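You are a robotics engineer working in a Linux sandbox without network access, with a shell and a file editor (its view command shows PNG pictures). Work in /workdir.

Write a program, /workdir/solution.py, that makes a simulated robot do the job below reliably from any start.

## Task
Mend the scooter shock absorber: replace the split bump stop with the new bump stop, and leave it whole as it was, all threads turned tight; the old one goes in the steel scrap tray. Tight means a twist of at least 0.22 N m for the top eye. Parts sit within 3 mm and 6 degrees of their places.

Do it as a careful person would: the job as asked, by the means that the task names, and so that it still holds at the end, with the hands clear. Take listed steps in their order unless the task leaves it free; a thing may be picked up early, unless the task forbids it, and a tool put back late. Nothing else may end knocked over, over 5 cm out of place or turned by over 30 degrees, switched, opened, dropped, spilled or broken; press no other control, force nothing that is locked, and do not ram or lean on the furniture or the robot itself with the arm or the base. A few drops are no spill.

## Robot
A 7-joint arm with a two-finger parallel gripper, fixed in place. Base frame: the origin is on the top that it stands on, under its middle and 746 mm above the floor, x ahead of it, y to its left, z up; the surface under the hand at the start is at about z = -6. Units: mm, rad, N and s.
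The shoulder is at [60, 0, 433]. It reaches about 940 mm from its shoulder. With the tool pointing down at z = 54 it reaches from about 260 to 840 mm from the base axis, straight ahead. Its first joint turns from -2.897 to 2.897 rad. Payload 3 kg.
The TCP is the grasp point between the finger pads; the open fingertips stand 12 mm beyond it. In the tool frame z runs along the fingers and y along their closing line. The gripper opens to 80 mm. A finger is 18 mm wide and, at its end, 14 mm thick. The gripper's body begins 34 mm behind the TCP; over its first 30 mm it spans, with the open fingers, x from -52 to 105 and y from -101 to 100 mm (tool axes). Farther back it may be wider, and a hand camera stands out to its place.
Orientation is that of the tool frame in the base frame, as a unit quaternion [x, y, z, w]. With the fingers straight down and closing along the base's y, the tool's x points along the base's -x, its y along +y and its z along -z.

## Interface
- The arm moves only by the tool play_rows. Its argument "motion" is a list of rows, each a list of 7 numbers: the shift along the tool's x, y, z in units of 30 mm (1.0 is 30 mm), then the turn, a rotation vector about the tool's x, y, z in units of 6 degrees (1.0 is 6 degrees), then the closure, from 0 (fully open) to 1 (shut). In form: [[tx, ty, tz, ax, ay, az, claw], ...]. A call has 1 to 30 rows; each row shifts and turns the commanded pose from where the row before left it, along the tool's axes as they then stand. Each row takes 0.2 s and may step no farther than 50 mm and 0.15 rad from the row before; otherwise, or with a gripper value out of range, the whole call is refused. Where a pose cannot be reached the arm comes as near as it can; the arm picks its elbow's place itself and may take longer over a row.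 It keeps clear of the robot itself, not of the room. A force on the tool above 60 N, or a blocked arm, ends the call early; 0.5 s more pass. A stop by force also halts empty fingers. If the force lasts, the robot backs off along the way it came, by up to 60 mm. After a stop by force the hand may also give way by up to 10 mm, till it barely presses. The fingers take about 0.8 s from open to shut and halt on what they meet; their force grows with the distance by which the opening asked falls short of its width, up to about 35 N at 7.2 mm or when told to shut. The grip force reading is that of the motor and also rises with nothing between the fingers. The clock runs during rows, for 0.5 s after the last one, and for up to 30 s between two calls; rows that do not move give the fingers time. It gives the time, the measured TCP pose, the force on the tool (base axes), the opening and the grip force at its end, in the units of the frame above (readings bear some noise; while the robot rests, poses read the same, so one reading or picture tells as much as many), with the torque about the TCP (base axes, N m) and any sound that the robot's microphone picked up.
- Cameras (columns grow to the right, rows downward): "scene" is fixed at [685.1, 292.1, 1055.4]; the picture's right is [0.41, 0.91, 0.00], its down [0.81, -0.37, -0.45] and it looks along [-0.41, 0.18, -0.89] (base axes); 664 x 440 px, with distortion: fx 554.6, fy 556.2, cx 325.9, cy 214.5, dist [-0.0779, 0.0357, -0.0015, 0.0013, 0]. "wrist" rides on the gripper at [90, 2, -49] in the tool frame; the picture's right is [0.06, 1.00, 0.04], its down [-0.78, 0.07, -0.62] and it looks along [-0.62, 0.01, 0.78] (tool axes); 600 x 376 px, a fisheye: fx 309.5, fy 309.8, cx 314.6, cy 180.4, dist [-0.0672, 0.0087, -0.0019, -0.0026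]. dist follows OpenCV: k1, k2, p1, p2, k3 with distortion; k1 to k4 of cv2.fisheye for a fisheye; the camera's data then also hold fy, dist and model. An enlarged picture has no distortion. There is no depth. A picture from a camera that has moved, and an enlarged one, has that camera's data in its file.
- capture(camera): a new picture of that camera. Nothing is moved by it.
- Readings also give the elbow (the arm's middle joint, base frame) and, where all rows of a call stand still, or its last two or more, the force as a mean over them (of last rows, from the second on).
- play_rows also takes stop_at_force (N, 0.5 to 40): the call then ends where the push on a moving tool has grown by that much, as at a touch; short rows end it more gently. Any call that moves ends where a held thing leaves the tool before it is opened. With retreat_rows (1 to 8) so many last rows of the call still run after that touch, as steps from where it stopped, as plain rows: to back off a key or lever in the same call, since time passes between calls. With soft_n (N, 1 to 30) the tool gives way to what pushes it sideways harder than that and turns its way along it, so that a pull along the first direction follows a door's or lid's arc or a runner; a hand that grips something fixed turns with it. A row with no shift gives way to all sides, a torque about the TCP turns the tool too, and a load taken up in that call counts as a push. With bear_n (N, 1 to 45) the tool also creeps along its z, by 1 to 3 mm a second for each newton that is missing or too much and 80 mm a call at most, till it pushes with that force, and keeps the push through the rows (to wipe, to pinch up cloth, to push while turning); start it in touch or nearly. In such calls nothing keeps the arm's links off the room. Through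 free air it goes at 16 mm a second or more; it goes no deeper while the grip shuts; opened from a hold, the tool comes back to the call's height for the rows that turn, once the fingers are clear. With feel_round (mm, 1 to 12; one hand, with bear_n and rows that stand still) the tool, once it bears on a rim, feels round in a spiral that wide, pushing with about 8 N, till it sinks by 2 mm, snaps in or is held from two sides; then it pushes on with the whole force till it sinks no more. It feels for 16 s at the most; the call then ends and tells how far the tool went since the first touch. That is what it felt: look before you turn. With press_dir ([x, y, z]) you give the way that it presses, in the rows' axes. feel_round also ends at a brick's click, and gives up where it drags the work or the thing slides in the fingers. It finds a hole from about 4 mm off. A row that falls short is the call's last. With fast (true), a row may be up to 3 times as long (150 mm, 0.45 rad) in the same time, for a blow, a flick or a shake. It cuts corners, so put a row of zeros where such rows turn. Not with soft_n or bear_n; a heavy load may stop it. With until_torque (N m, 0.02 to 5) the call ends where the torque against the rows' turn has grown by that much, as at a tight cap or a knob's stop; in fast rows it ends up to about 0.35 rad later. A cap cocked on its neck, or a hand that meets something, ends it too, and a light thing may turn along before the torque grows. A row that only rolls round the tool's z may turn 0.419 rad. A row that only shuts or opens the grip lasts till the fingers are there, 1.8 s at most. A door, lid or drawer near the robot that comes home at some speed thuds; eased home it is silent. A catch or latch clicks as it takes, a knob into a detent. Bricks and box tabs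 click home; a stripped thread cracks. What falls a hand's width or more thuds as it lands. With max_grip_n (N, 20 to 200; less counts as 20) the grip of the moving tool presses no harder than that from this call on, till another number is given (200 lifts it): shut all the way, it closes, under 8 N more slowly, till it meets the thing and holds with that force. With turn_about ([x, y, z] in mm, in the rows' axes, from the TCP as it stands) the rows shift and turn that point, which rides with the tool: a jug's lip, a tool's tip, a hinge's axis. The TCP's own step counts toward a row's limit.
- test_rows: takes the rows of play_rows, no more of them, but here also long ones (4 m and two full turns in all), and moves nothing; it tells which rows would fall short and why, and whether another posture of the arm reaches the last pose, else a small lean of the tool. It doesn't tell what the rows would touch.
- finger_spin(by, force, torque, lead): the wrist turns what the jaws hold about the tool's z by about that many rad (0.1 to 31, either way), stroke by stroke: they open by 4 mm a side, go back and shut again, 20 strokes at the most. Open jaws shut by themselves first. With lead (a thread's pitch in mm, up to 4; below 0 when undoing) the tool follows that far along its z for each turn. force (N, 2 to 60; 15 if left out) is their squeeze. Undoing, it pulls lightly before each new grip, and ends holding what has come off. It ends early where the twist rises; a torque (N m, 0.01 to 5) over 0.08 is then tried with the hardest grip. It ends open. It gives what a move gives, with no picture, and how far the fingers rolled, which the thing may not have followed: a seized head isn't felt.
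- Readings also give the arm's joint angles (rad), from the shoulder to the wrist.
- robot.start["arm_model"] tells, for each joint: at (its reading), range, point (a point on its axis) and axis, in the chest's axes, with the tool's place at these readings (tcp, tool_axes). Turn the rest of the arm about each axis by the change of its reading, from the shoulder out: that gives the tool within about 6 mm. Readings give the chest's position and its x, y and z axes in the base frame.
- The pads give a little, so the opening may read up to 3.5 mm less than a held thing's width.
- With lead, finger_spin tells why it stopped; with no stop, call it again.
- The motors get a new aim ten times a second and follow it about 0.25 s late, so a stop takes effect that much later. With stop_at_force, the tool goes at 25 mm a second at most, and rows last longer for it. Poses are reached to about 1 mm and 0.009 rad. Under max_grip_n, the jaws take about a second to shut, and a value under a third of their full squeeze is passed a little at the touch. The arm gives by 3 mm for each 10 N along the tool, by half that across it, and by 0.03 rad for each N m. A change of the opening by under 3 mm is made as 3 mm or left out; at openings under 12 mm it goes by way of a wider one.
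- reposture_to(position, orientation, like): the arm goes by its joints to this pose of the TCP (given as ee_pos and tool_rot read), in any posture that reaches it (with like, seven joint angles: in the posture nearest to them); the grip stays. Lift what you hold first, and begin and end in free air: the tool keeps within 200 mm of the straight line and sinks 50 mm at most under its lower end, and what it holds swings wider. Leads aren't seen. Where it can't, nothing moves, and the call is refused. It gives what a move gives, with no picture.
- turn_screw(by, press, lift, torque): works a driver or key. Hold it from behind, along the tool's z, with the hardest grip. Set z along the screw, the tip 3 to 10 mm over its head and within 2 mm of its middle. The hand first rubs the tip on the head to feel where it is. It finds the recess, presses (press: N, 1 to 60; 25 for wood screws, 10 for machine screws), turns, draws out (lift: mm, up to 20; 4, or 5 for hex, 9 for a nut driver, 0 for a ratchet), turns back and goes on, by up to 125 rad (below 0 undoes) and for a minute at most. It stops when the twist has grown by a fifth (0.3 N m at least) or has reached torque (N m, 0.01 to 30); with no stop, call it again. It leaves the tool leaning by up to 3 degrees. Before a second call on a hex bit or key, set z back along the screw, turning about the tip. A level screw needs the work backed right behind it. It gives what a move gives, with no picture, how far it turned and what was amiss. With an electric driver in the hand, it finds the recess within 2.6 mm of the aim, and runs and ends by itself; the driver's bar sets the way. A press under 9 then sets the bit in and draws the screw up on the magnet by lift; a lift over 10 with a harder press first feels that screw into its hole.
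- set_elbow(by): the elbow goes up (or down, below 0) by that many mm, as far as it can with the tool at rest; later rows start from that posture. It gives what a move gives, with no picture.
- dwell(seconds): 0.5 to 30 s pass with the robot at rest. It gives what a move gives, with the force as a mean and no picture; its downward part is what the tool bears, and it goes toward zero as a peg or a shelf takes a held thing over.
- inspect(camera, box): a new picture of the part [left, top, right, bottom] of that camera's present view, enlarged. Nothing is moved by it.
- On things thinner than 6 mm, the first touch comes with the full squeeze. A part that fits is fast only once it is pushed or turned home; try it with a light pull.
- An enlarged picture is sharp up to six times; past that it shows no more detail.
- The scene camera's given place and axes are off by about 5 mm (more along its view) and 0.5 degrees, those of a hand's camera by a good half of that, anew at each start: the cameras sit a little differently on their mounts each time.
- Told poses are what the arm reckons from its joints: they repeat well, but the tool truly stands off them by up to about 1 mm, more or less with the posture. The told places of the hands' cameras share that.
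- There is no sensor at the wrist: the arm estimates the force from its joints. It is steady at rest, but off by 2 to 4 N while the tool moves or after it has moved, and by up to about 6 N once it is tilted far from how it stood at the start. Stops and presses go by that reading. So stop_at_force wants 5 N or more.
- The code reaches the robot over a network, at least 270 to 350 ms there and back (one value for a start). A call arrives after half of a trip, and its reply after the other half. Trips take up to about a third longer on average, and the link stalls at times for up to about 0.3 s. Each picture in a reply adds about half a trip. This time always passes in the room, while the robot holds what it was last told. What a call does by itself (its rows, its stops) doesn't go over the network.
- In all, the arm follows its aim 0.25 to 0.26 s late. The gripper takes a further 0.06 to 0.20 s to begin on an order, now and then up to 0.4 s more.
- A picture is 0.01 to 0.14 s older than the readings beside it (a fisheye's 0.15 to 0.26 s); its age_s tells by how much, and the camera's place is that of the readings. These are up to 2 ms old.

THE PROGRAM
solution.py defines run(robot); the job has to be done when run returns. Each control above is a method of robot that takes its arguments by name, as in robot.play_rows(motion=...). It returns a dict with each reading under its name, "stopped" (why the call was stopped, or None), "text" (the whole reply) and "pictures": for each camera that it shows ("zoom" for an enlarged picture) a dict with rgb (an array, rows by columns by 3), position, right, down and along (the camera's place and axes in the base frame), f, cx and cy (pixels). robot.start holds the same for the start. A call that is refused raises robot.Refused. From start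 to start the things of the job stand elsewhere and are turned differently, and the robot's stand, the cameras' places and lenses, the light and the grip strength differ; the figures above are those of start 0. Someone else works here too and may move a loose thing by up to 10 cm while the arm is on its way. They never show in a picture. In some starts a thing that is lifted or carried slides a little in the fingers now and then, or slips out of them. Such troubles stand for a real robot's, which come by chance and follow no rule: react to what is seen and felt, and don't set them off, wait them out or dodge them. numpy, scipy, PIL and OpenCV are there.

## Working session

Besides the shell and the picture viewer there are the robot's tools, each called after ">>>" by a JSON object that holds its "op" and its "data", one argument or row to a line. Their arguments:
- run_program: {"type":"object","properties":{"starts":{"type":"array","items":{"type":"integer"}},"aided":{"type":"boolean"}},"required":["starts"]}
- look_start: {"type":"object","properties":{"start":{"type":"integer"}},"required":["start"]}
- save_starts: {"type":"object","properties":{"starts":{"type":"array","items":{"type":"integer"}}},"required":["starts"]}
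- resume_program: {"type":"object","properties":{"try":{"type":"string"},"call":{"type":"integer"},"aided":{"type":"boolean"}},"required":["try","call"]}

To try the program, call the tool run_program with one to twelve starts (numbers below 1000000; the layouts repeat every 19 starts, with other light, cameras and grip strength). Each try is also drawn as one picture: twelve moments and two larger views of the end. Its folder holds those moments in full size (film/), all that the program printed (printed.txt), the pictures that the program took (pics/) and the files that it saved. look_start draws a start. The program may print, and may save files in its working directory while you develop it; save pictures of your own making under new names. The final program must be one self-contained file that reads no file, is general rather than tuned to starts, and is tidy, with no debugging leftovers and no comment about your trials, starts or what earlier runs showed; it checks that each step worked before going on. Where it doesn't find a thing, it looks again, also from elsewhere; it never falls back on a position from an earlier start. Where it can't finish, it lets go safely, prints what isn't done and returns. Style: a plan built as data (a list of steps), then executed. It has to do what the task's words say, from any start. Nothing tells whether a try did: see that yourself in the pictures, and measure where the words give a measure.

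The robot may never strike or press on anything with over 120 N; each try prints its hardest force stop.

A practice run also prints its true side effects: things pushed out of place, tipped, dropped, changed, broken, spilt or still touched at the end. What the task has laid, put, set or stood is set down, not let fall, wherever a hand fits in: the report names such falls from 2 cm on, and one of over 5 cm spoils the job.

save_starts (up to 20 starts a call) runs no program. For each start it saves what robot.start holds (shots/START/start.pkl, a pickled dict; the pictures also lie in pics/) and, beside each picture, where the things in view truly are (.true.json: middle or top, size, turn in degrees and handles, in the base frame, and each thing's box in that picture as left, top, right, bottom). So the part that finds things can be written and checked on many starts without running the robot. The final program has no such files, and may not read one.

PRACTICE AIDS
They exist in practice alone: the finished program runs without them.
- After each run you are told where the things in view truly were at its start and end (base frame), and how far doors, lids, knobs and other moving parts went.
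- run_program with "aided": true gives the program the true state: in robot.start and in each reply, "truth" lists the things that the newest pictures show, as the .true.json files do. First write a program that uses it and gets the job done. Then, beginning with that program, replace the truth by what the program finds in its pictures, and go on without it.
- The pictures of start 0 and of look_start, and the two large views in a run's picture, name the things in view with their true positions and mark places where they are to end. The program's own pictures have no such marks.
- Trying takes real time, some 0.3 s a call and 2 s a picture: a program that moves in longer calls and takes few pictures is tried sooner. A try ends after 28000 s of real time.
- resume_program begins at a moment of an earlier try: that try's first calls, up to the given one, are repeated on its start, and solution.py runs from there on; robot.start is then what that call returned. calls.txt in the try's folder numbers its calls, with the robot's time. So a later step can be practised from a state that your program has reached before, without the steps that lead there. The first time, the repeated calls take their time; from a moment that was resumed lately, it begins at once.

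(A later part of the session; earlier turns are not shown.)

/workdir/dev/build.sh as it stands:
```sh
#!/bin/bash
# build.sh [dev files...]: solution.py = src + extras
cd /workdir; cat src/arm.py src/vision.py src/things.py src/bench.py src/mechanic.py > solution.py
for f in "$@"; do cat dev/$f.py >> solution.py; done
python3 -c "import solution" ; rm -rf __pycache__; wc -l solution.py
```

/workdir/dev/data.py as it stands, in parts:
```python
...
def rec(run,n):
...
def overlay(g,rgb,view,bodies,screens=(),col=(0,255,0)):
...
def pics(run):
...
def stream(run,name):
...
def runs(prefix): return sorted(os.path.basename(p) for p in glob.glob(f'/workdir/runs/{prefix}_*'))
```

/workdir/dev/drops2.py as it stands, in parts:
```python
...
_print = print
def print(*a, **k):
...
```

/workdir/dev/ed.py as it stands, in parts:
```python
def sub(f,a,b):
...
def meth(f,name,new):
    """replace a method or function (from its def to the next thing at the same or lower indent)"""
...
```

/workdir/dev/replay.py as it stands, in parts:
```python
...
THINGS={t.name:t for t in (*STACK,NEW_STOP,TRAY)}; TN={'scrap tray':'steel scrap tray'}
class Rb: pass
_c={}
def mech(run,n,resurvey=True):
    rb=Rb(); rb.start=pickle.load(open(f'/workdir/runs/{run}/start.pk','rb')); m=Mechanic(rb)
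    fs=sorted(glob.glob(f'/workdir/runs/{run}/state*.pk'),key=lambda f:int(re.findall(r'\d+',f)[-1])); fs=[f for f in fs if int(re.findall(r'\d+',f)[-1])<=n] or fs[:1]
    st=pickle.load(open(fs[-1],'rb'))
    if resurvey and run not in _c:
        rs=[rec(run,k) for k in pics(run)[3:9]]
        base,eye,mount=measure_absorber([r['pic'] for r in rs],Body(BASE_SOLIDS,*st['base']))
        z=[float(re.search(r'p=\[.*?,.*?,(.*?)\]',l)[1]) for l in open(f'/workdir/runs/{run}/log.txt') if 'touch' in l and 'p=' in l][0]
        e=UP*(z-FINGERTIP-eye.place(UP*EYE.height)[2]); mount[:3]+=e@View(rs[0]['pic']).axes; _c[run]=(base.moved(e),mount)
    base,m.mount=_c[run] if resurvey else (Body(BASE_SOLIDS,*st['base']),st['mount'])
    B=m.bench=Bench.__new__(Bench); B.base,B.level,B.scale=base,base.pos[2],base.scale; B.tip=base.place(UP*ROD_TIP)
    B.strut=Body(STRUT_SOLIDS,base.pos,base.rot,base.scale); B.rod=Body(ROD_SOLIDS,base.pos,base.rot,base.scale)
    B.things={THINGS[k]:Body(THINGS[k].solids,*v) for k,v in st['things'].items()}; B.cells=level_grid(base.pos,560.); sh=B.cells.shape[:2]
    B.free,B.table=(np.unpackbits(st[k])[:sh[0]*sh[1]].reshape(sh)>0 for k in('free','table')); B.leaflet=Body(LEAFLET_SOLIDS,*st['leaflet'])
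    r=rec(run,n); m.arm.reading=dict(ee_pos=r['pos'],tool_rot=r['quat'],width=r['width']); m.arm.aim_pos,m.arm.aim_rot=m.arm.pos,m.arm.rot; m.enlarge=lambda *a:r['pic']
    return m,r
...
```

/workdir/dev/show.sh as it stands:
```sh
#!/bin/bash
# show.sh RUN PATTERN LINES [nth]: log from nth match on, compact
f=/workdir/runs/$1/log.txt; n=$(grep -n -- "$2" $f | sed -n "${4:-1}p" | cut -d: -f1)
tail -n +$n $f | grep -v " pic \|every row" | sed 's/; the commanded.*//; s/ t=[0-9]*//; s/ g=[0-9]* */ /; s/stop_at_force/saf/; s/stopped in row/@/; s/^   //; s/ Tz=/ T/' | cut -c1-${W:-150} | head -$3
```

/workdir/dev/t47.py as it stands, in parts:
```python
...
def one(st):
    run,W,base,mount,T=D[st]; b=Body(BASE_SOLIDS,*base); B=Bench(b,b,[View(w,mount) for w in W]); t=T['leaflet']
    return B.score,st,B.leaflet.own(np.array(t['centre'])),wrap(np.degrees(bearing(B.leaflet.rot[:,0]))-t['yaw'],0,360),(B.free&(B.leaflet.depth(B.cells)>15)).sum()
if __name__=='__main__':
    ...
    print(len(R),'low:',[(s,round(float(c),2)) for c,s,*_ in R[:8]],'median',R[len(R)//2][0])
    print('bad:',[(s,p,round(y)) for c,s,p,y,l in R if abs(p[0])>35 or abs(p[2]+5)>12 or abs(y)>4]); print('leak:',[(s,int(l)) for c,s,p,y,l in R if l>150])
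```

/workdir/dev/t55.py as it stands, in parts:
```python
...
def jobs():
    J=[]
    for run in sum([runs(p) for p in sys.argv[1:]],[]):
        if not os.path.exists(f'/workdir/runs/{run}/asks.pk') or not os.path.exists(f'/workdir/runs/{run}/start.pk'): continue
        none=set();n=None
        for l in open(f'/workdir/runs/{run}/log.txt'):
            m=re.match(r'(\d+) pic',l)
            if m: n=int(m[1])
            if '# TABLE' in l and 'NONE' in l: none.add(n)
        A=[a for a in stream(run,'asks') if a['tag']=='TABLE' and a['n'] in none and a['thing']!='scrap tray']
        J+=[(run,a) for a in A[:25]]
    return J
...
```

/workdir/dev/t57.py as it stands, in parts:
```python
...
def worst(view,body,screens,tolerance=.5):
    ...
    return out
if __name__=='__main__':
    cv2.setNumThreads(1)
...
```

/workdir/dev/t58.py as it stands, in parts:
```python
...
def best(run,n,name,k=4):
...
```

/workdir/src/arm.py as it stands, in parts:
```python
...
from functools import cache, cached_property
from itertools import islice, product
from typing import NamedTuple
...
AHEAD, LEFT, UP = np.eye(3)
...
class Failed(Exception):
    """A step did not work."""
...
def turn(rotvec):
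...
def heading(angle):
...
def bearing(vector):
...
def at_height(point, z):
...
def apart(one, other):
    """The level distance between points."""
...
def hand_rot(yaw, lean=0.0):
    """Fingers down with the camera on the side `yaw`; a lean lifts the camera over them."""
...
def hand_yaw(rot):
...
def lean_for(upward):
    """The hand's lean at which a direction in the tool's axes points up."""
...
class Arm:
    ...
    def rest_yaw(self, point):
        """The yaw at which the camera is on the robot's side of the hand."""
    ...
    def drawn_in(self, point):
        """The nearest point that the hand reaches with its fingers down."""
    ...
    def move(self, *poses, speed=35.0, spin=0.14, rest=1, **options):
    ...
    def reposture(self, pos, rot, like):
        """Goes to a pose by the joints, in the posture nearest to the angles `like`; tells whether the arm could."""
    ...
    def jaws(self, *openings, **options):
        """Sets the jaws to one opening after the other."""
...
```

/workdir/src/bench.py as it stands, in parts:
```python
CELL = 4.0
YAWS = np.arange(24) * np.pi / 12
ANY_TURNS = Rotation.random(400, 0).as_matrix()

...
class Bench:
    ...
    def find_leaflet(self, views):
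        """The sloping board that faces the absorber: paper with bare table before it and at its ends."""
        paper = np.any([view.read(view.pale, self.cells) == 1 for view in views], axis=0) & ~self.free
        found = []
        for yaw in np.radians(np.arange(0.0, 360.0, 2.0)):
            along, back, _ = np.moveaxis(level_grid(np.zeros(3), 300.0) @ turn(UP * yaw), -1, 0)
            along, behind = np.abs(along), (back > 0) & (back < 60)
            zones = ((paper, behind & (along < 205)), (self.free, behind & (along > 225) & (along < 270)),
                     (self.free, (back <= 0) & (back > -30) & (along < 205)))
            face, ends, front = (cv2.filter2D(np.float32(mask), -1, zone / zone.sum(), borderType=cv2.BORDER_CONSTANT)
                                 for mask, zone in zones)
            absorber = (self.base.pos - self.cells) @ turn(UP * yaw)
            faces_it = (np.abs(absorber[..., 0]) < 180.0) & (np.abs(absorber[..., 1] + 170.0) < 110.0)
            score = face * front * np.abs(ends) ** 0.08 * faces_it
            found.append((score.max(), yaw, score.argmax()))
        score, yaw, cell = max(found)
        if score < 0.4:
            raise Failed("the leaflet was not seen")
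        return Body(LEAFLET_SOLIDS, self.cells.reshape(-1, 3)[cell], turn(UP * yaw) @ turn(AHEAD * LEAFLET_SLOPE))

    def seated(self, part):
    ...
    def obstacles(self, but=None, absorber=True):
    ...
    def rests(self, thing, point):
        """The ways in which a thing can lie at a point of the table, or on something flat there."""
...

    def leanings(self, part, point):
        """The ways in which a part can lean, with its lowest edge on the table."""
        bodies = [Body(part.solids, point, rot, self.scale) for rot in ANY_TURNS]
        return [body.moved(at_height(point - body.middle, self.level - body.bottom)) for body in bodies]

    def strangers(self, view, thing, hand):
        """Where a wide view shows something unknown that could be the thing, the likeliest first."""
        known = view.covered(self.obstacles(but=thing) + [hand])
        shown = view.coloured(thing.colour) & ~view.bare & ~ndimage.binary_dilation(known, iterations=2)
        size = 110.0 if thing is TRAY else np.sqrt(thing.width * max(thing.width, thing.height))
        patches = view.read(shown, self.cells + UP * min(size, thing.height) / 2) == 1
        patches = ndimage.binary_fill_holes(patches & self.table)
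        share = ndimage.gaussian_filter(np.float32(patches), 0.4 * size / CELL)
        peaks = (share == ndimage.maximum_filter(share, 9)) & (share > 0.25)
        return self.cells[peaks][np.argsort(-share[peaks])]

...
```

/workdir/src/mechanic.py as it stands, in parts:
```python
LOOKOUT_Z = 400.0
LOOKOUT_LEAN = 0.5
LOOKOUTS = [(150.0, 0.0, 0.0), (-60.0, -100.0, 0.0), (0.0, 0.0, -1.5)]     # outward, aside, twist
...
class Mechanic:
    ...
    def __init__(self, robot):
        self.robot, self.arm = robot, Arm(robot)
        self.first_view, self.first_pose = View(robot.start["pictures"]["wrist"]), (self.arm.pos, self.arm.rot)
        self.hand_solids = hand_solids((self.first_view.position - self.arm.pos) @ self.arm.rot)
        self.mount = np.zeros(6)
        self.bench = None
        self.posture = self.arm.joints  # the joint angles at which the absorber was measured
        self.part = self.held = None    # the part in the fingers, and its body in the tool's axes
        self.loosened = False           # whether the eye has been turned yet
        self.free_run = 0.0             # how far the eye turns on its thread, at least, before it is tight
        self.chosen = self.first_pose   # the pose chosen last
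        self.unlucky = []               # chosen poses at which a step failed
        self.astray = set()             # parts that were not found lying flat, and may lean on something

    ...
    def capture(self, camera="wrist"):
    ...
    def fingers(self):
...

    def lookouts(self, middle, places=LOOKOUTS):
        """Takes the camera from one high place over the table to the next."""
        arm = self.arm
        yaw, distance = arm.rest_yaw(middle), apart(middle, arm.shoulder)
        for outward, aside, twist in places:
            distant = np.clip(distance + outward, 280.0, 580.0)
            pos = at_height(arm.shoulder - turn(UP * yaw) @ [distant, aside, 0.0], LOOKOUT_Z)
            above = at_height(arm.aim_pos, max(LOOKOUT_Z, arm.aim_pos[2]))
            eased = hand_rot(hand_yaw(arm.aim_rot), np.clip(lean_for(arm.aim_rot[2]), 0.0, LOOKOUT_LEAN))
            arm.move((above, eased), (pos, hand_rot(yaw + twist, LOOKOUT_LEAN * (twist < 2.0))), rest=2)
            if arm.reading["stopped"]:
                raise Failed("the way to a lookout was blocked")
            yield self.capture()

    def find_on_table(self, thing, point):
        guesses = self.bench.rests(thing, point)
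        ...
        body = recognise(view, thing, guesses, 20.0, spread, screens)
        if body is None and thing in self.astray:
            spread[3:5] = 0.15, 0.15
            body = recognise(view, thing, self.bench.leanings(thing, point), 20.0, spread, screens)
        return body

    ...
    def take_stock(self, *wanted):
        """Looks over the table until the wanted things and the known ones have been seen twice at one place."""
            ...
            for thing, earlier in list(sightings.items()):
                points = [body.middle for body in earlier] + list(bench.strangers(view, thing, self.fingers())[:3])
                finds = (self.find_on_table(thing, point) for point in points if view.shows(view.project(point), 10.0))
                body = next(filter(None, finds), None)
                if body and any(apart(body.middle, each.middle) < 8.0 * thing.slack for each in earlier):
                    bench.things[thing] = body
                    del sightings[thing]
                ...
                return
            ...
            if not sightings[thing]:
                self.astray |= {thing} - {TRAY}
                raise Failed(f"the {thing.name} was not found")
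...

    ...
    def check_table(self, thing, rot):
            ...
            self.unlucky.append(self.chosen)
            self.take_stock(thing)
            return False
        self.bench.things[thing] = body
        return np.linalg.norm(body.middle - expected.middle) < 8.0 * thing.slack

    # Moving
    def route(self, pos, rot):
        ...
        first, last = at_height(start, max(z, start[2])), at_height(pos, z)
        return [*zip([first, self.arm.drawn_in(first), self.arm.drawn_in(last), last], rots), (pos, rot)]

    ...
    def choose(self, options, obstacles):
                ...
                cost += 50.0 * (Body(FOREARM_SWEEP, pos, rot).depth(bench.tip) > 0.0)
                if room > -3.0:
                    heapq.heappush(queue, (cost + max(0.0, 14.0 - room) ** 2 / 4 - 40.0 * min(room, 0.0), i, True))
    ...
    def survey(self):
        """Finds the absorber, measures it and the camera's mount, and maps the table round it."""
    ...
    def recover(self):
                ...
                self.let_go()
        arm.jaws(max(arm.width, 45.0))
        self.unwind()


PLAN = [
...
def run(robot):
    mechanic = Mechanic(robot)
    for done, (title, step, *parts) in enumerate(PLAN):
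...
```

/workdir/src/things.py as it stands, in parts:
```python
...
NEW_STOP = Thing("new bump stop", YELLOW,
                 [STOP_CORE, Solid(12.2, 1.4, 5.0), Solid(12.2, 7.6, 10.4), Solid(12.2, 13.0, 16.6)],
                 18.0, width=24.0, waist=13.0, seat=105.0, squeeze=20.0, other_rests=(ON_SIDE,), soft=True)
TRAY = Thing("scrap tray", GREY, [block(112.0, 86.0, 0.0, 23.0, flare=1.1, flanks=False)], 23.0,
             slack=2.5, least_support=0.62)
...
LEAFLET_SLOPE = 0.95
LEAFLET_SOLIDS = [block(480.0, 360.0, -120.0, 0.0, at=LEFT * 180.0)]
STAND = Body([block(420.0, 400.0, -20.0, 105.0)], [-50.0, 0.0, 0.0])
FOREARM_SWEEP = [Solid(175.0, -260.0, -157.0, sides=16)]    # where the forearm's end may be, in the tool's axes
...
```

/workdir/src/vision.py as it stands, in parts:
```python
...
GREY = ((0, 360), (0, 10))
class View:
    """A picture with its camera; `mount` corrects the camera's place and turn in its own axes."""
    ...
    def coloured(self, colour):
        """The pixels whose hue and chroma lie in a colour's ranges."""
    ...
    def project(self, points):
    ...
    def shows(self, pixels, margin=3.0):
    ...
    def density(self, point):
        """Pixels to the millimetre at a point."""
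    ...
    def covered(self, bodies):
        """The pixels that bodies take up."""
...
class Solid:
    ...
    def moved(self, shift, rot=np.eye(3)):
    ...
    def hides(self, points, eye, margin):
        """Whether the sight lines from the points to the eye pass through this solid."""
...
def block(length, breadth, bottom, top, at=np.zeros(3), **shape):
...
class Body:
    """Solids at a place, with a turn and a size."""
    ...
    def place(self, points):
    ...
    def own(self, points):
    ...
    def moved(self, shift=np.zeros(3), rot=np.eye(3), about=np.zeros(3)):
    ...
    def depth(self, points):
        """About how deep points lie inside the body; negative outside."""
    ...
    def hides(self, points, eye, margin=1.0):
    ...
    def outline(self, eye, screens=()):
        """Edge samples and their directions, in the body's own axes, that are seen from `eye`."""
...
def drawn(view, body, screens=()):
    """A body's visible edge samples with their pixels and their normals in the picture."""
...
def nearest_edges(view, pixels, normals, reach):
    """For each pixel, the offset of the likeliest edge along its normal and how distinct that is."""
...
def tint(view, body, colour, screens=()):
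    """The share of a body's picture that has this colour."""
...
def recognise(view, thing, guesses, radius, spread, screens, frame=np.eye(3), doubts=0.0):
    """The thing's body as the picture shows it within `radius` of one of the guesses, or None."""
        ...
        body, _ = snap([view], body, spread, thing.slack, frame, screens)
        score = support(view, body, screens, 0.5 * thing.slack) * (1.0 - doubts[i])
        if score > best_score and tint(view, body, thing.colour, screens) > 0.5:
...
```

```bash
cd /workdir/dev && cat > t60.py <<'E'
"""sheet of asks that found nothing although the thing was there"""
from replay import *
ims=[]
for run in sum([runs(p) if 'start' not in p else [p] for p in sys.argv[1:]],[]):
    A={a['n']:a for a in stream(run,'asks')}; cnt={}
    for l in open(f'/workdir/runs/{run}/log.txt'):
        m=re.match(r'(\d+) pic',l)
        if m: n=int(m[1])
        m=re.search(r'# TABLE (.*) NONE true (\[.*?\]) yaw \S+ tilt (\S+)',l)
        if m and n in A and apart(np.array(eval(m[2])),A[n]['extra'])<25:
            r=rec(run,n); key=(m[1],m[2],r['pos'][2]<300); cnt[key]=cnt.get(key,0)+1
            if cnt[key]==(1 if key[2] else 2):
                im=cv2.resize(r['pic']['rgb'],(256,256)); cv2.putText(im,f'{run[9:]} #{n} {m[1][-10:]} t{m[3]}',(3,14),0,.5,(255,0,0),2); ims.append(im)
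print(len(ims)); ims=ims[:25]
while len(ims)%5: ims.append(ims[0]*0)
cv2.imwrite('o.png',np.vstack([np.hstack(ims[i:i+5]) for i in range(0,len(ims),5)])[...,::-1])
E
python3 t60.py 044
```

```text
16
```

View /workdir/dev/o.png

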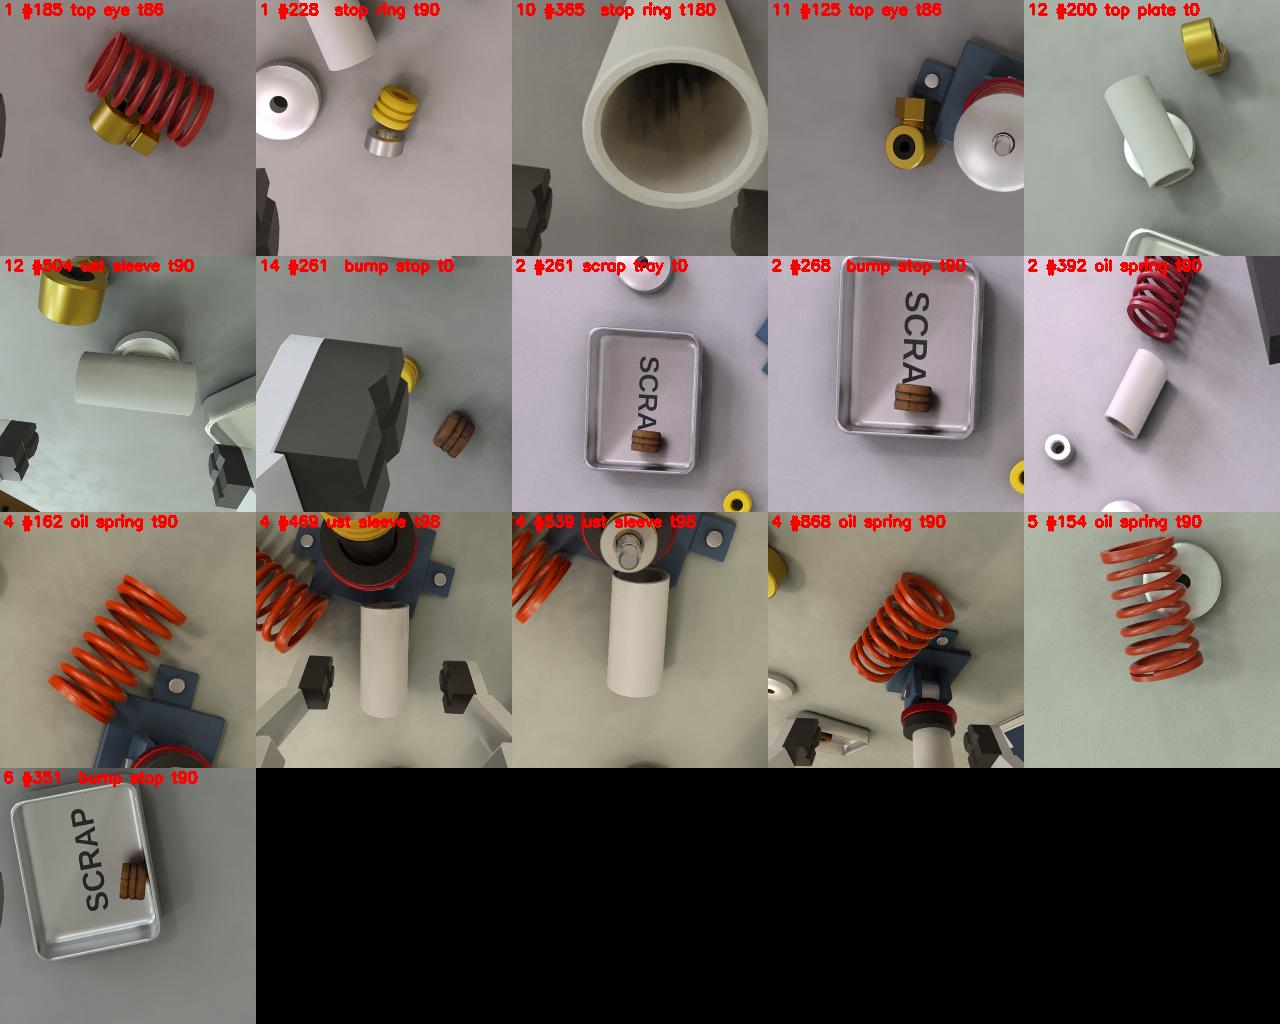

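```bash
cd /workdir/dev && cat > t61.py <<'E'
from replay import *
from t57 import worst
from dataclasses import replace
from multiprocessing import Pool
C=[(1,228),(11,125),(12,504),(2,261),(2,268),(4,162),(4,469),(4,539),(4,868),(5,154),(6,351)]
def one(c):
    run,n=f'044_start{c[0]}',c[1]
    a=[a for a in stream(run,'asks') if a['n']==n][0]; m,r=mech(run,n,False); th=THINGS[a['thing']]; B=m.bench; v=View(r['pic'],m.mount); t=r['T'][TN.get(th.name,th.name)]; o=[]; ims=[]
    for G,tl in ((B.rests(th,a['extra']),0),(B.rests(th,a['extra']),.1),(B.leanings(th,a['extra']),.15)):
        scr=[b for b in [m.fingers(),*B.obstacles(but=th)] if b.hides(G[0].hull,v.position,20.).any()]
        b=recognise(v,replace(th,least_support=.1,colour=((0,360),(0,200))),G,20.,[8,8,1.5,tl,tl,.2],scr)
        o.append(b and (worst(v,b,scr,.5*th.slack),round(float(tint(v,b,th.colour,scr)),2),round(float(np.linalg.norm(b.place(UP*th.height/2)-t['centre'])),1)))
        ims.append(cv2.resize(overlay(g,r['pic']['rgb'],v,[b] if b else [],scr),(320,320)))
    print(c,th.name,*o,flush=True); return ims[0]
if __name__=='__main__':
    cv2.setNumThreads(1); ims=Pool(2).map(one,C); ims.append(ims[0]*0)
    cv2.imwrite('o.png',np.vstack([np.hstack(ims[i:i+4]) for i in range(0,len(ims),4)])[...,::-1])
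E
python3 t61.py
```

```text
(1, 228) steel stop ring ((0.42, 0.44), 0.87, 6.9) ((0.43, 0.44), 0.87, 6.9) None
(12, 504) dust sleeve ((0.43, 0.5), 1.0, 13.7) ((0.4, 0.5), 1.0, 13.6) ((0.53, 0.67), 1.0, 6.3)
(2, 261) scrap tray ((0.48, 0.65), 1.0, 14.2) ((0.48, 0.65), 1.0, 14.3) ((0.74, 0.79), 0.88, 58.8)
(2, 268) split bump stop ((0.52, 0.64), 0.02, 18.5) ((0.53, 0.61), 0.01, 18.7) ((0.46, 0.78), 0.01, 18.9)
(4, 162) coil spring ((0.25, 0.62), 0.75, 1.4) ((0.27, 0.65), 0.76, 0.9) ((0.4, 0.61), 0.73, 5.1)
(11, 125) top eye ((0.31, 0.4), 0.69, 3.2) ((0.43, 0.49), 0.62, 7.9) ((0.55, 0.6), 0.6, 7.1)
(4, 868) coil spring ((0.32, 0.48), 0.81, 2.3) ((0.33, 0.5), 0.81, 2.3) ((0.59, 0.68), 0.86, 2.2)
(4, 469) dust sleeve ((0.55, 0.59), 1.0, 5.5) ((0.58, 0.66), 1.0, 3.9) ((0.63, 0.67), 1.0, 1.9)
(5, 154) coil spring ((0.24, 0.52), 0.61, 12.0) ((0.27, 0.39), 0.58, 12.1) ((0.56, 0.75), 0.69, 11.2)
(4, 539) dust sleeve ((0.4, 0.57), 1.0, 5.6) ((0.69, 0.78), 1.0, 1.2) ((0.56, 0.7), 1.0, 2.1)
(6, 351) split bump stop ((0.47, 0.55), 0.95, 5.0) ((0.48, 0.55), 0.95, 5.1) ((0.34, 0.45), 0.96, 3.8)
```

View /workdir/dev/o.png

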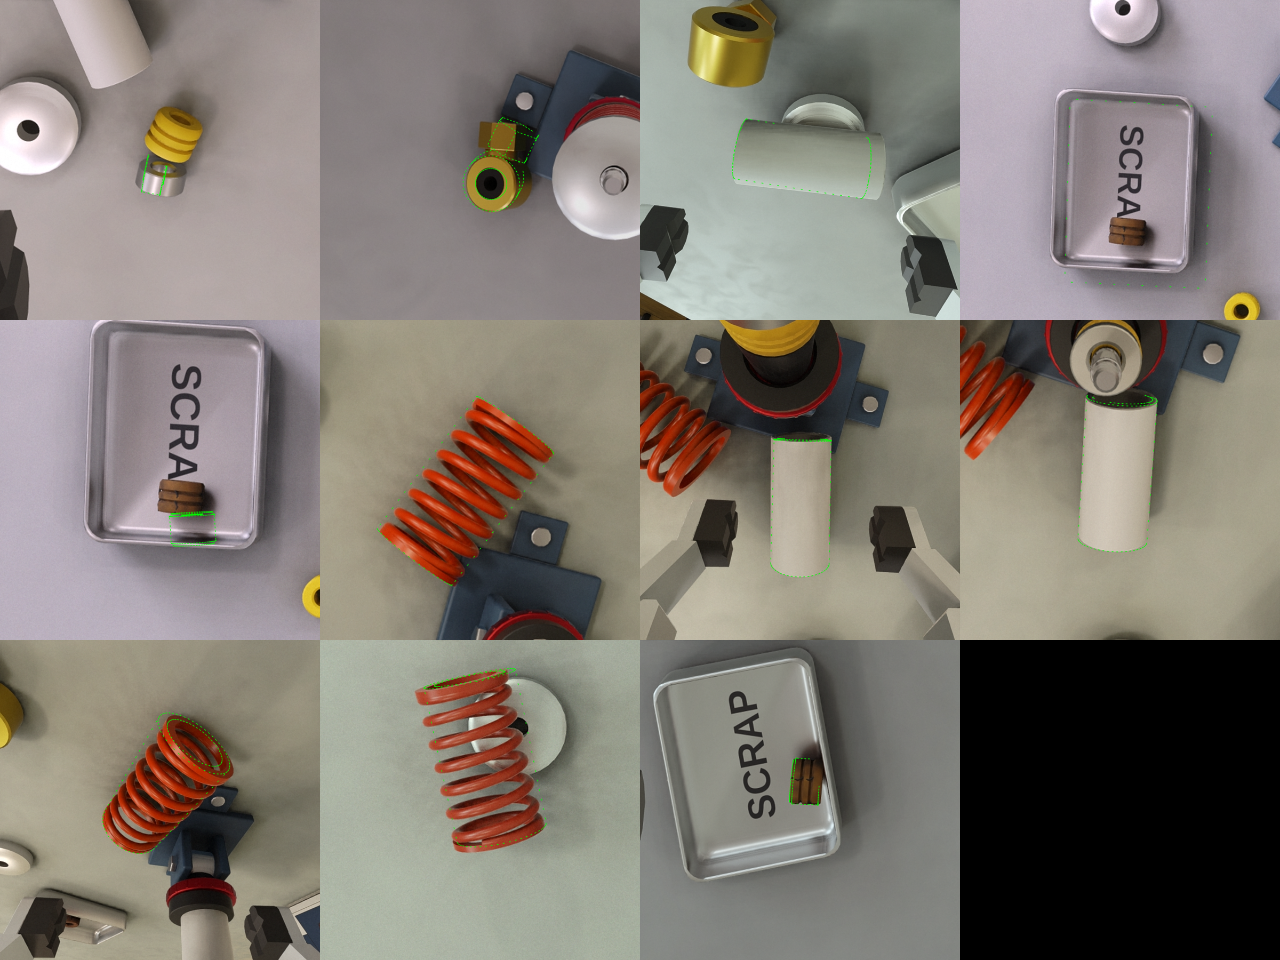

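```bash
cd /workdir/dev && cat > t62.py <<'E'
from replay import *
run='044_start5'; ims=[]
ns=[n for n in pics(run) if n>pics(run)[-1]-32]
for n in ns:
    r=rec(run,n)
    if r['kind']!='wrist': continue
    m,r=mech(run,n,False); B=m.bench; B.things.pop(NEW_STOP,None); v=View(r['pic'],m.mount); p=np.array([289,542,2.])
    im=r['pic']['rgb'].copy(); k=v.covered(B.obstacles()); im[k]=im[k]*[1,.7,.7]
    edge=B.table&~ndimage.binary_erosion(B.table)
    for q in v.project(B.cells[edge]): cv2.circle(im,tuple(np.clip(q,-99,999).astype(int).tolist()),0,(0,255,0))
    cv2.circle(im,tuple(v.project(p).astype(int).tolist()),14,(0,0,255),1); ims.append(im)
    print(n,[apart(s,p).round() for s in B.strangers(v,NEW_STOP,m.fingers())][:6])
ims=ims[:6]
cv2.imwrite('o.png',np.vstack([np.hstack(ims[i:i+2]) for i in range(0,len(ims),2)])[...,::-1])
E
python3 t62.py | sed 's/np.float64//g'; cd ..; W=230 dev/show.sh 044_start2 "STEP fit the dust" 150 | grep -B3 "out of reach" | head -30;  W=230 dev/show.sh 044_start10 "STEP fit the top eye" 150 | grep -B3 "out of reach," | head
```

```text
362 []
364 []
366 []
373 []
382 []
384 []
386 []
388 []
390 []
392 []
# ROD[0.3,0.1,-0.1] steel stop ring err [0.7,0.1,-0.0] yaw 43.9 tilt 0.3 (0.97, 1.0) true [175,372,117] yaw 51 tilt 0
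# > take dust sleeve
# CHOSE [277.8,204.3,10.5] twist 3.25 lean -0.4 open 51 room 12 
465 [30] p=[261.0,194.5,200.0] y=43.9 tl=0.2 F=[-3.0,0.4,-0.7] T-0.11 w=50.9 out of reach,approached as far as the arm can: row 20 (row 20: the arm would meet the robot's body; short by 7.0 mm and 0.087 rad)
# FAILED in take the hand was held up on its way: out of reach
# STEPFAIL fit the dust sleeve the hand was held up on its way: out of reach
--
# ROD[0.4,0.1,-0.3] steel stop ring err [0.7,0.1,-0.2] yaw 43.6 tilt 0.3 (0.98, 1.0) true [175,372,117] yaw 51 tilt 0
# > take dust sleeve
# CHOSE [277.8,204.3,10.5] twist 3.25 lean 0.0 open 51 room 30 
472 [28] p=[260.2,195.5,198.1] y=42.7 tl=0.2 F=[-1.7,1.4,-0.8] T-0.18 w=50.9 out of reach,approached as far as the arm can: row 20 (row 20: the arm would meet the robot's body; short by 8.0 mm and 0.105 rad)
# FAILED in take the hand was held up on its way: out of reach
# STEPFAIL fit the dust sleeve the hand was held up on its way: out of reach
# > take top eye
# CHOSE [304.1,318.1,10.9] twist 3.34 lean 0.5 open 49 room 11 
663 [30] p=[308.9,327.5,171.3] y=64.1 tl=28.8 F=[-1.0,-1.9,-1.5] T0.03 w=49.6 
664 [5] p=[309.8,327.4,161.8] y=64.1 tl=27.8 F=[0.4,-3.3,-1.6] T0.11 w=49.6 out of reach,approached as far as the arm can: row 1 (row 1: joint 6,7 at its end (1 is at the shoulder); short by 25.0 mm and 0.017 rad)
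```

View /workdir/dev/o.png

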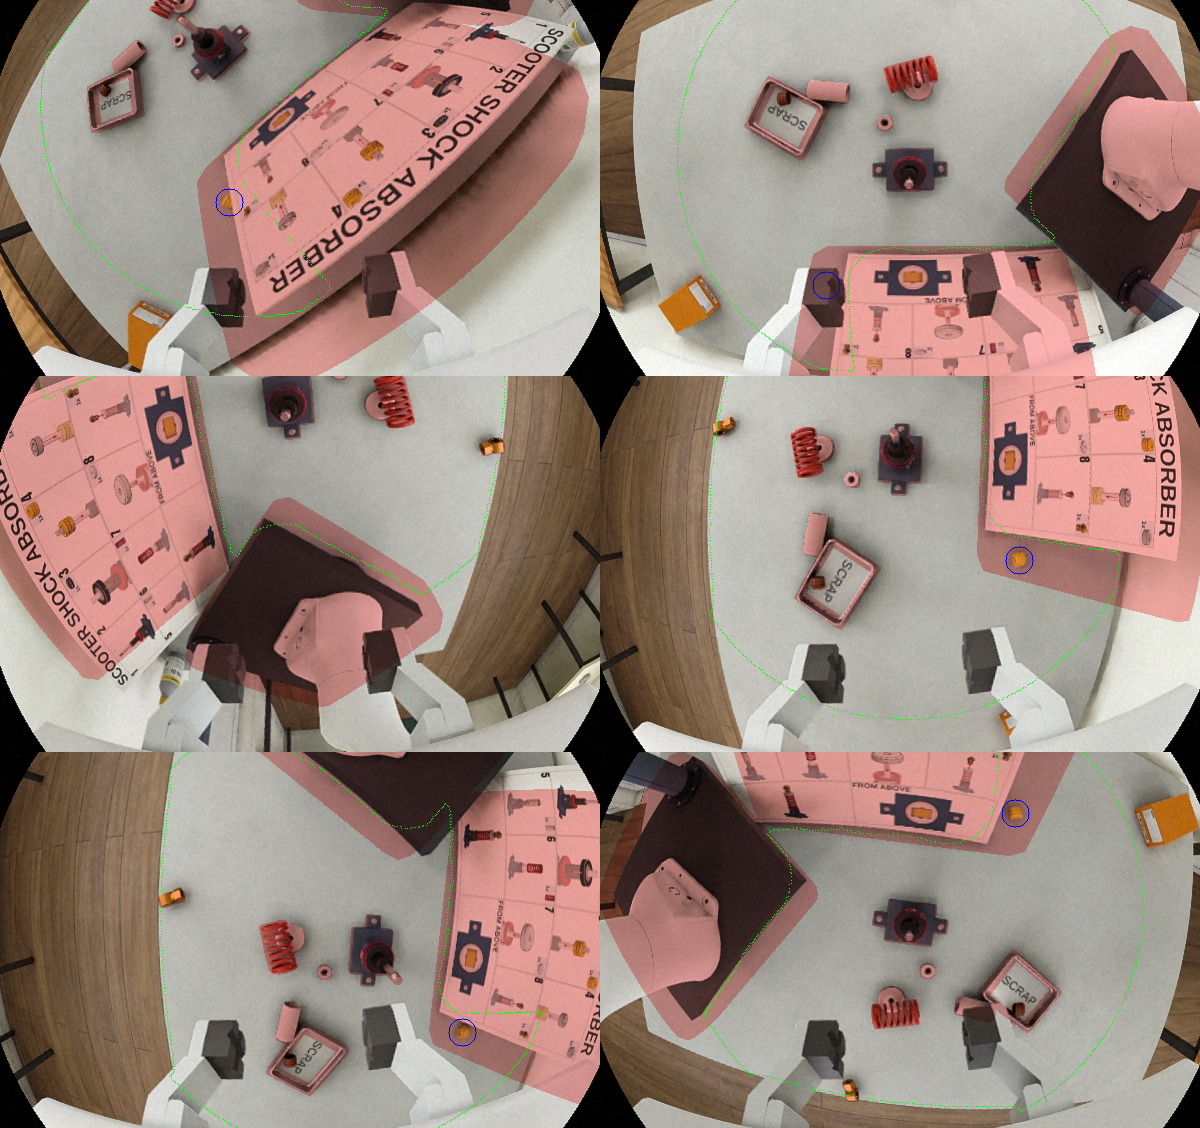

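```bash
cd /workdir/dev && python3 - <<'E'
from ed import *
meth('vision','support','''
def support(view, body, screens=(), tolerance=0.5, all_round=False):
    """The share of a body's edges that the picture shows; `all_round` asks for edges of every direction."""
    _, pixels, normals = drawn(view, body, screens)
    shown = view.shows(pixels)
    if shown.sum() < 0.35 * len(body.outline(view.position)[0]):
        return 0.0
    reach = max(1.5, tolerance * view.density(body.middle))
    offset, distinct = nearest_edges(view, pixels[shown], normals[shown], reach)
    found = (np.abs(offset) < reach) * np.clip(2 * distinct - 0.4, 0, 1)
    ways = np.cos(bearing(normals[shown].T)[:, None] - np.arange(12) * np.pi / 12) ** 2 * all_round + 1e-6
    return float(min(found.mean(), 1.6 * np.min(found @ ways / ways.sum(axis=0))))
''')
sub('vision','score = support(view, body, screens, 0.5 * thing.slack) *','score = support(view, body, screens, 0.5 * thing.slack, thing.colour is GREY) *')
meth('bench','leanings','''
    def leanings(self, part, point):
        """The ways in which a part can lean against something, or lie across something low."""
        bodies = [Body(part.solids, point, rot, self.scale) for rot in ANY_TURNS]
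        return [body.moved(at_height(point - body.middle, self.level + lift - body.bottom))
                for body, lift in zip(bodies, cycle((0.0, 0.0, 10.0)))]
''')
sub('bench','Rotation.random(400, 0)','Rotation.random(600, 0)')
sub('arm','import islice, product','import cycle, islice, product')
sub('mechanic','''        if body is None and thing in self.astray:
            spread[3:5] = 0.15, 0.15
''','''        if body is None and thing in self.astray - {TRAY}:
            spread[2:5] = 3.0, 0.15, 0.15
''')
sub('mechanic','self.astray |= {thing} - {TRAY}','self.astray.add(thing)')
sub('mechanic','# parts that were not found lying flat, and may lean on something','# things that were not seen lying flat, and may lean on something')
sub('mechanic','''            self.take_stock(thing)
            return False
''','''            self.take_stock(thing)
            if apart(self.bench.things[thing].middle, expected.middle) < 15.0:
                self.astray.add(thing)
            return False
''')
sub('bench','''    def strangers(self, view, thing, hand):
        """Where a wide view shows something unknown that could be the thing, the likeliest first."""
        known = view.covered(self.obstacles(but=thing) + [hand])
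        shown = view.coloured(thing.colour) & ~view.bare & ~ndimage.binary_dilation(known, iterations=2)
''','''    def strangers(self, view, thing, known):
        """Where a wide view shows something unknown that could be the thing, the likeliest first."""
        shown = view.coloured(thing.colour) & ~view.bare & ~ndimage.binary_dilation(view.covered(known), iterations=2)
''')
sub('mechanic','''                points = [body.middle for body in earlier] + list(bench.strangers(view, thing, self.fingers())[:3])
''','''                points = [body.middle for body in earlier]
                points.extend(bench.strangers(view, thing, [self.fingers(), *bench.obstacles(but=thing)])[:3])
                if thing in self.astray:
                    points.extend(bench.strangers(view, thing, [self.fingers(), bench.leaflet, STAND])[:10])
''')
meth('arm','drawn_in','''
    def in_range(self, point):
        """The nearest point at which the hand is free to rise and to turn with its fingers down."""
        distance = apart(point, self.shoulder)
        return point + heading(self.rest_yaw(point)) * (distance - np.clip(distance, 340.0, 760.0))
''')
sub('mechanic','self.arm.drawn_in(first), self.arm.drawn_in(last)','self.arm.in_range(first), self.arm.in_range(last)')
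meth('mechanic','lookouts','''
    def lookouts(self, middle, places=LOOKOUTS):
        """Takes the camera from one high place over the table to the next."""
        arm = self.arm
        yaw, distance = arm.rest_yaw(middle), apart(middle, arm.shoulder)
        self.rise(hand_rot(hand_yaw(arm.aim_rot), np.clip(lean_for(arm.aim_rot[2]), 0.0, LOOKOUT_LEAN)))
        for outward, aside, twist in places:
            distant = np.clip(distance + outward, 280.0, 580.0)
            pos = at_height(arm.shoulder - turn(UP * yaw) @ [distant, aside, 0.0], LOOKOUT_Z)
            arm.move((pos, hand_rot(yaw + twist, LOOKOUT_LEAN * (twist < 2.0))), rest=2)
            if arm.reading["stopped"]:
                raise Failed("the way to a lookout was blocked")
            yield self.capture()
''')
meth('mechanic','unwind','''
    def rise(self, rot):
        """Rises into free air; close to the robot's body, that takes a step outward too."""
        arm = self.arm
        high = at_height(arm.aim_pos, max(LOOKOUT_Z, arm.aim_pos[2]))
        if arm.move((high, rot), speed=18.0) == "out of reach":
            arm.move((arm.in_range(high), rot), speed=18.0)
        if arm.pos[2] < 260.0:
            raise Failed("the hand does not get up into free air")

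    def unwind(self):
        """Rises, turns the fingers down and takes about the posture of the survey."""
        arm = self.arm
        self.rise(arm.aim_rot)
        high = arm.in_range(at_height(arm.aim_pos, LOOKOUT_Z))
        arm.reposture(high, hand_rot(arm.rest_yaw(high)), self.posture)
''')
sub('mechanic','''        arm.jaws(max(arm.width, 45.0))
        self.unwind()
''','''        arm.jaws(max(arm.width, 45.0))
        with suppress(Failed):
            self.unwind()
''')
sub('bench','''            zones = ((paper, behind & (along < 205)), (self.free, behind & (along > 225) & (along < 270)),
                     (self.free, (back <= 0) & (back > -30) & (along < 205)))
''','''            zones = ((paper - 1.0 * self.free, behind & (along < 208)),
                     (self.free, behind & (along > 215) & (along < 260)),
                     (self.free, (back <= 0) & (back > -30) & (along < 205)))
''')
E
cat >> t47.py <<'E'
    P=np.array([r[2] for r in R]); print('along',np.percentile(P[:,0],[0,5,25,50,75,95,100]),'up',np.percentile(P[:,1],[0,50,100]),'normal',np.percentile(P[:,2],[0,5,50,95,100]))
    print('sizes',sorted({tuple(np.round(D[s][4]['leaflet']['size']).astype(int).tolist()) for s in D}))
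    print('worst along',sorted([(int(p[0]),s,int(s)%19) for c,s,p,y,l in R],key=lambda x:-abs(x[0]))[:10])
E
time python3 t47.py
```

```text
110 low: [('5', 0.55), ('146', 0.61), ('56', 0.63), ('106', 0.64), ('30', 0.67), ('11082', 0.67), ('18', 0.67), ('15', 0.67)] median 0.7759221
bad: [('332', array([-36.4, 179.5,  -4.8]), 1)]
leak: [('107', 165), ('12', 159), ('50', 158), ('145', 153)]
along [-36.4 -26.6  -7.4  -2.6   2.5  20.4  31.7] up [152.4 165.5 179.8] normal [-12.5  -8.1  -4.2  -1.6   3.7]
sizes [(388, 178, 245), (400, 183, 252), (401, 184, 253), (402, 184, 254), (404, 185, 255), (407, 187, 257), (408, 187, 258), (410, 188, 259), (411, 188, 260), (416, 191, 263), (426, 196, 269), (427, 196, 270), (429, 197, 271), (430, 197, 271), (430, 197, 272), (439, 201, 277), (444, 204, 281), (445, 204, 281), (454, 208, 287)]
worst along [(-36, '332', 9), (31, '142', 9), (31, '294', 9), (-30, '389', 9), (-29, '5', 5), (-29, '9', 9), (-29, '370', 9), (-27, '43', 5), (27, '47', 9), (-26, '11082', 5)]
real	2m5.612s
user	3m58.822s
sys	0m1.853s
```

```bash
cd /workdir/dev && python3 - <<'E'
from ed import *
sub('bench','''            zones = ((paper - 1.0 * self.free, behind & (along < 208)),
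                     (self.free, behind & (along > 215) & (along < 260)),
                     (self.free, (back <= 0) & (back > -30) & (along < 205)))
''','''            zones = ((paper, behind & (along < 205)), (self.free, behind & (along > 225) & (along < 270)),
                     (self.free, (back <= 0) & (back > -30) & (along < 205)))
''')
sub('bench','''        return Body(LEAFLET_SOLIDS, self.cells.reshape(-1, 3)[cell], turn(UP * yaw) @ turn(AHEAD * LEAFLET_SLOPE))
''','''        foot = self.cells.reshape(-1, 3)[cell]
        along, back, _ = ((self.cells[self.free] - foot) @ turn(UP * yaw)).T
        beside = along[(np.abs(back - 36.0) < 20.0) & (np.abs(np.abs(along) - 205.0) < 50.0)]
        left, right = (260.0 - np.sum(beside * side > 0) * CELL ** 2 / 40.0 for side in (-1, 1))
        board = block(left + right, 360.0, -120.0, 0.0, at=np.array([(right - left) / 2, 180.0, 0.0]))
        return Body([board], foot, turn(UP * yaw) @ turn(AHEAD * LEAFLET_SLOPE))
''')
sub('things','''LEAFLET_SOLIDS = [block(480.0, 360.0, -120.0, 0.0, at=LEFT * 180.0)]
''','')
sub('mechanic','if room > -3.0:','if room > -6.0:')
sub('/workdir/dev/replay.py','class Rb: pass','LEAFLET_SOLIDS=[block(440.,360.,-120.,0.,at=LEFT*180.)]\nclass Rb: pass')
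sub('/workdir/dev/t47.py',"(B.free&(B.leaflet.depth(B.cells)>15)).sum()","(lambda x,c:(c-t['size'][0]/2-x.min(),x.max()-c-t['size'][0]/2))(B.leaflet.own(B.leaflet.hull)[:,0],B.leaflet.own(np.array(t['centre']))[0])")
sub('/workdir/dev/t47.py',"print('leak:',[(s,int(l)) for c,s,p,y,l in R if l>150])","print('margins',np.percentile([r[4] for r in R],[0,5,25,50,75,95,100],axis=0).T,sorted((int(min(r[4])),r[1]) for r in R)[:6])")
E
time python3 t47.py | head -3
```

```text
110 low: [('5', 0.58), ('146', 0.63), ('56', 0.66), ('106', 0.67), ('30', 0.69), ('18', 0.69), ('15', 0.69), ('113', 0.69)] median 0.79678386
bad: [('5', array([-43.4, 179.1,  -7. ]), -1), ('11082', array([-42.4, 175.7,  -1.9]), 1)]
margins [[-5.9  8.9 12.8 17.3 22.  26.  41.5]
real	2m9.753s
user	4m10.361s
sys	0m1.932s
```

```bash
cd /workdir; cat >> dev/drops2.py <<'E'
_said = set()
def print(*a, **k):
    if k or not (str(a[0]).endswith(': d') or a in _said): _print(*a if k or a[0] != 'Not done:' else ['NOT DONE'], **k)
    if not k: _said.add(a)
E
dev/build.sh logger hooks drops2; cd dev; python3 - <<'E'
from t58 import *
for run,name in (('044_start7','top eye'),):
    n=[f['n'] for f in stream(run,'fits') if f['thing']==name][-1]
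    best(run,n,name)
E
```

```text
1636 solution.py
044_start7 top eye [277.5 239.4  11.7] [-0.7, 0.71, 0.07] leaflet gap 209.9
   76 [270.9 246.   11.7] twist 1.48 lean 0.00 44 True room (-5, 5)
   89 [270.9 246.   11.7] twist 1.48 lean 0.00 31 True room (-4, 5)
   96 [270.9 246.   11.7] twist -1.66 lean 0.25 31 True room (-4, 3)
   106 [270.9 246.   11.7] twist 1.48 lean -0.20 31 True room (-4, 5)
```

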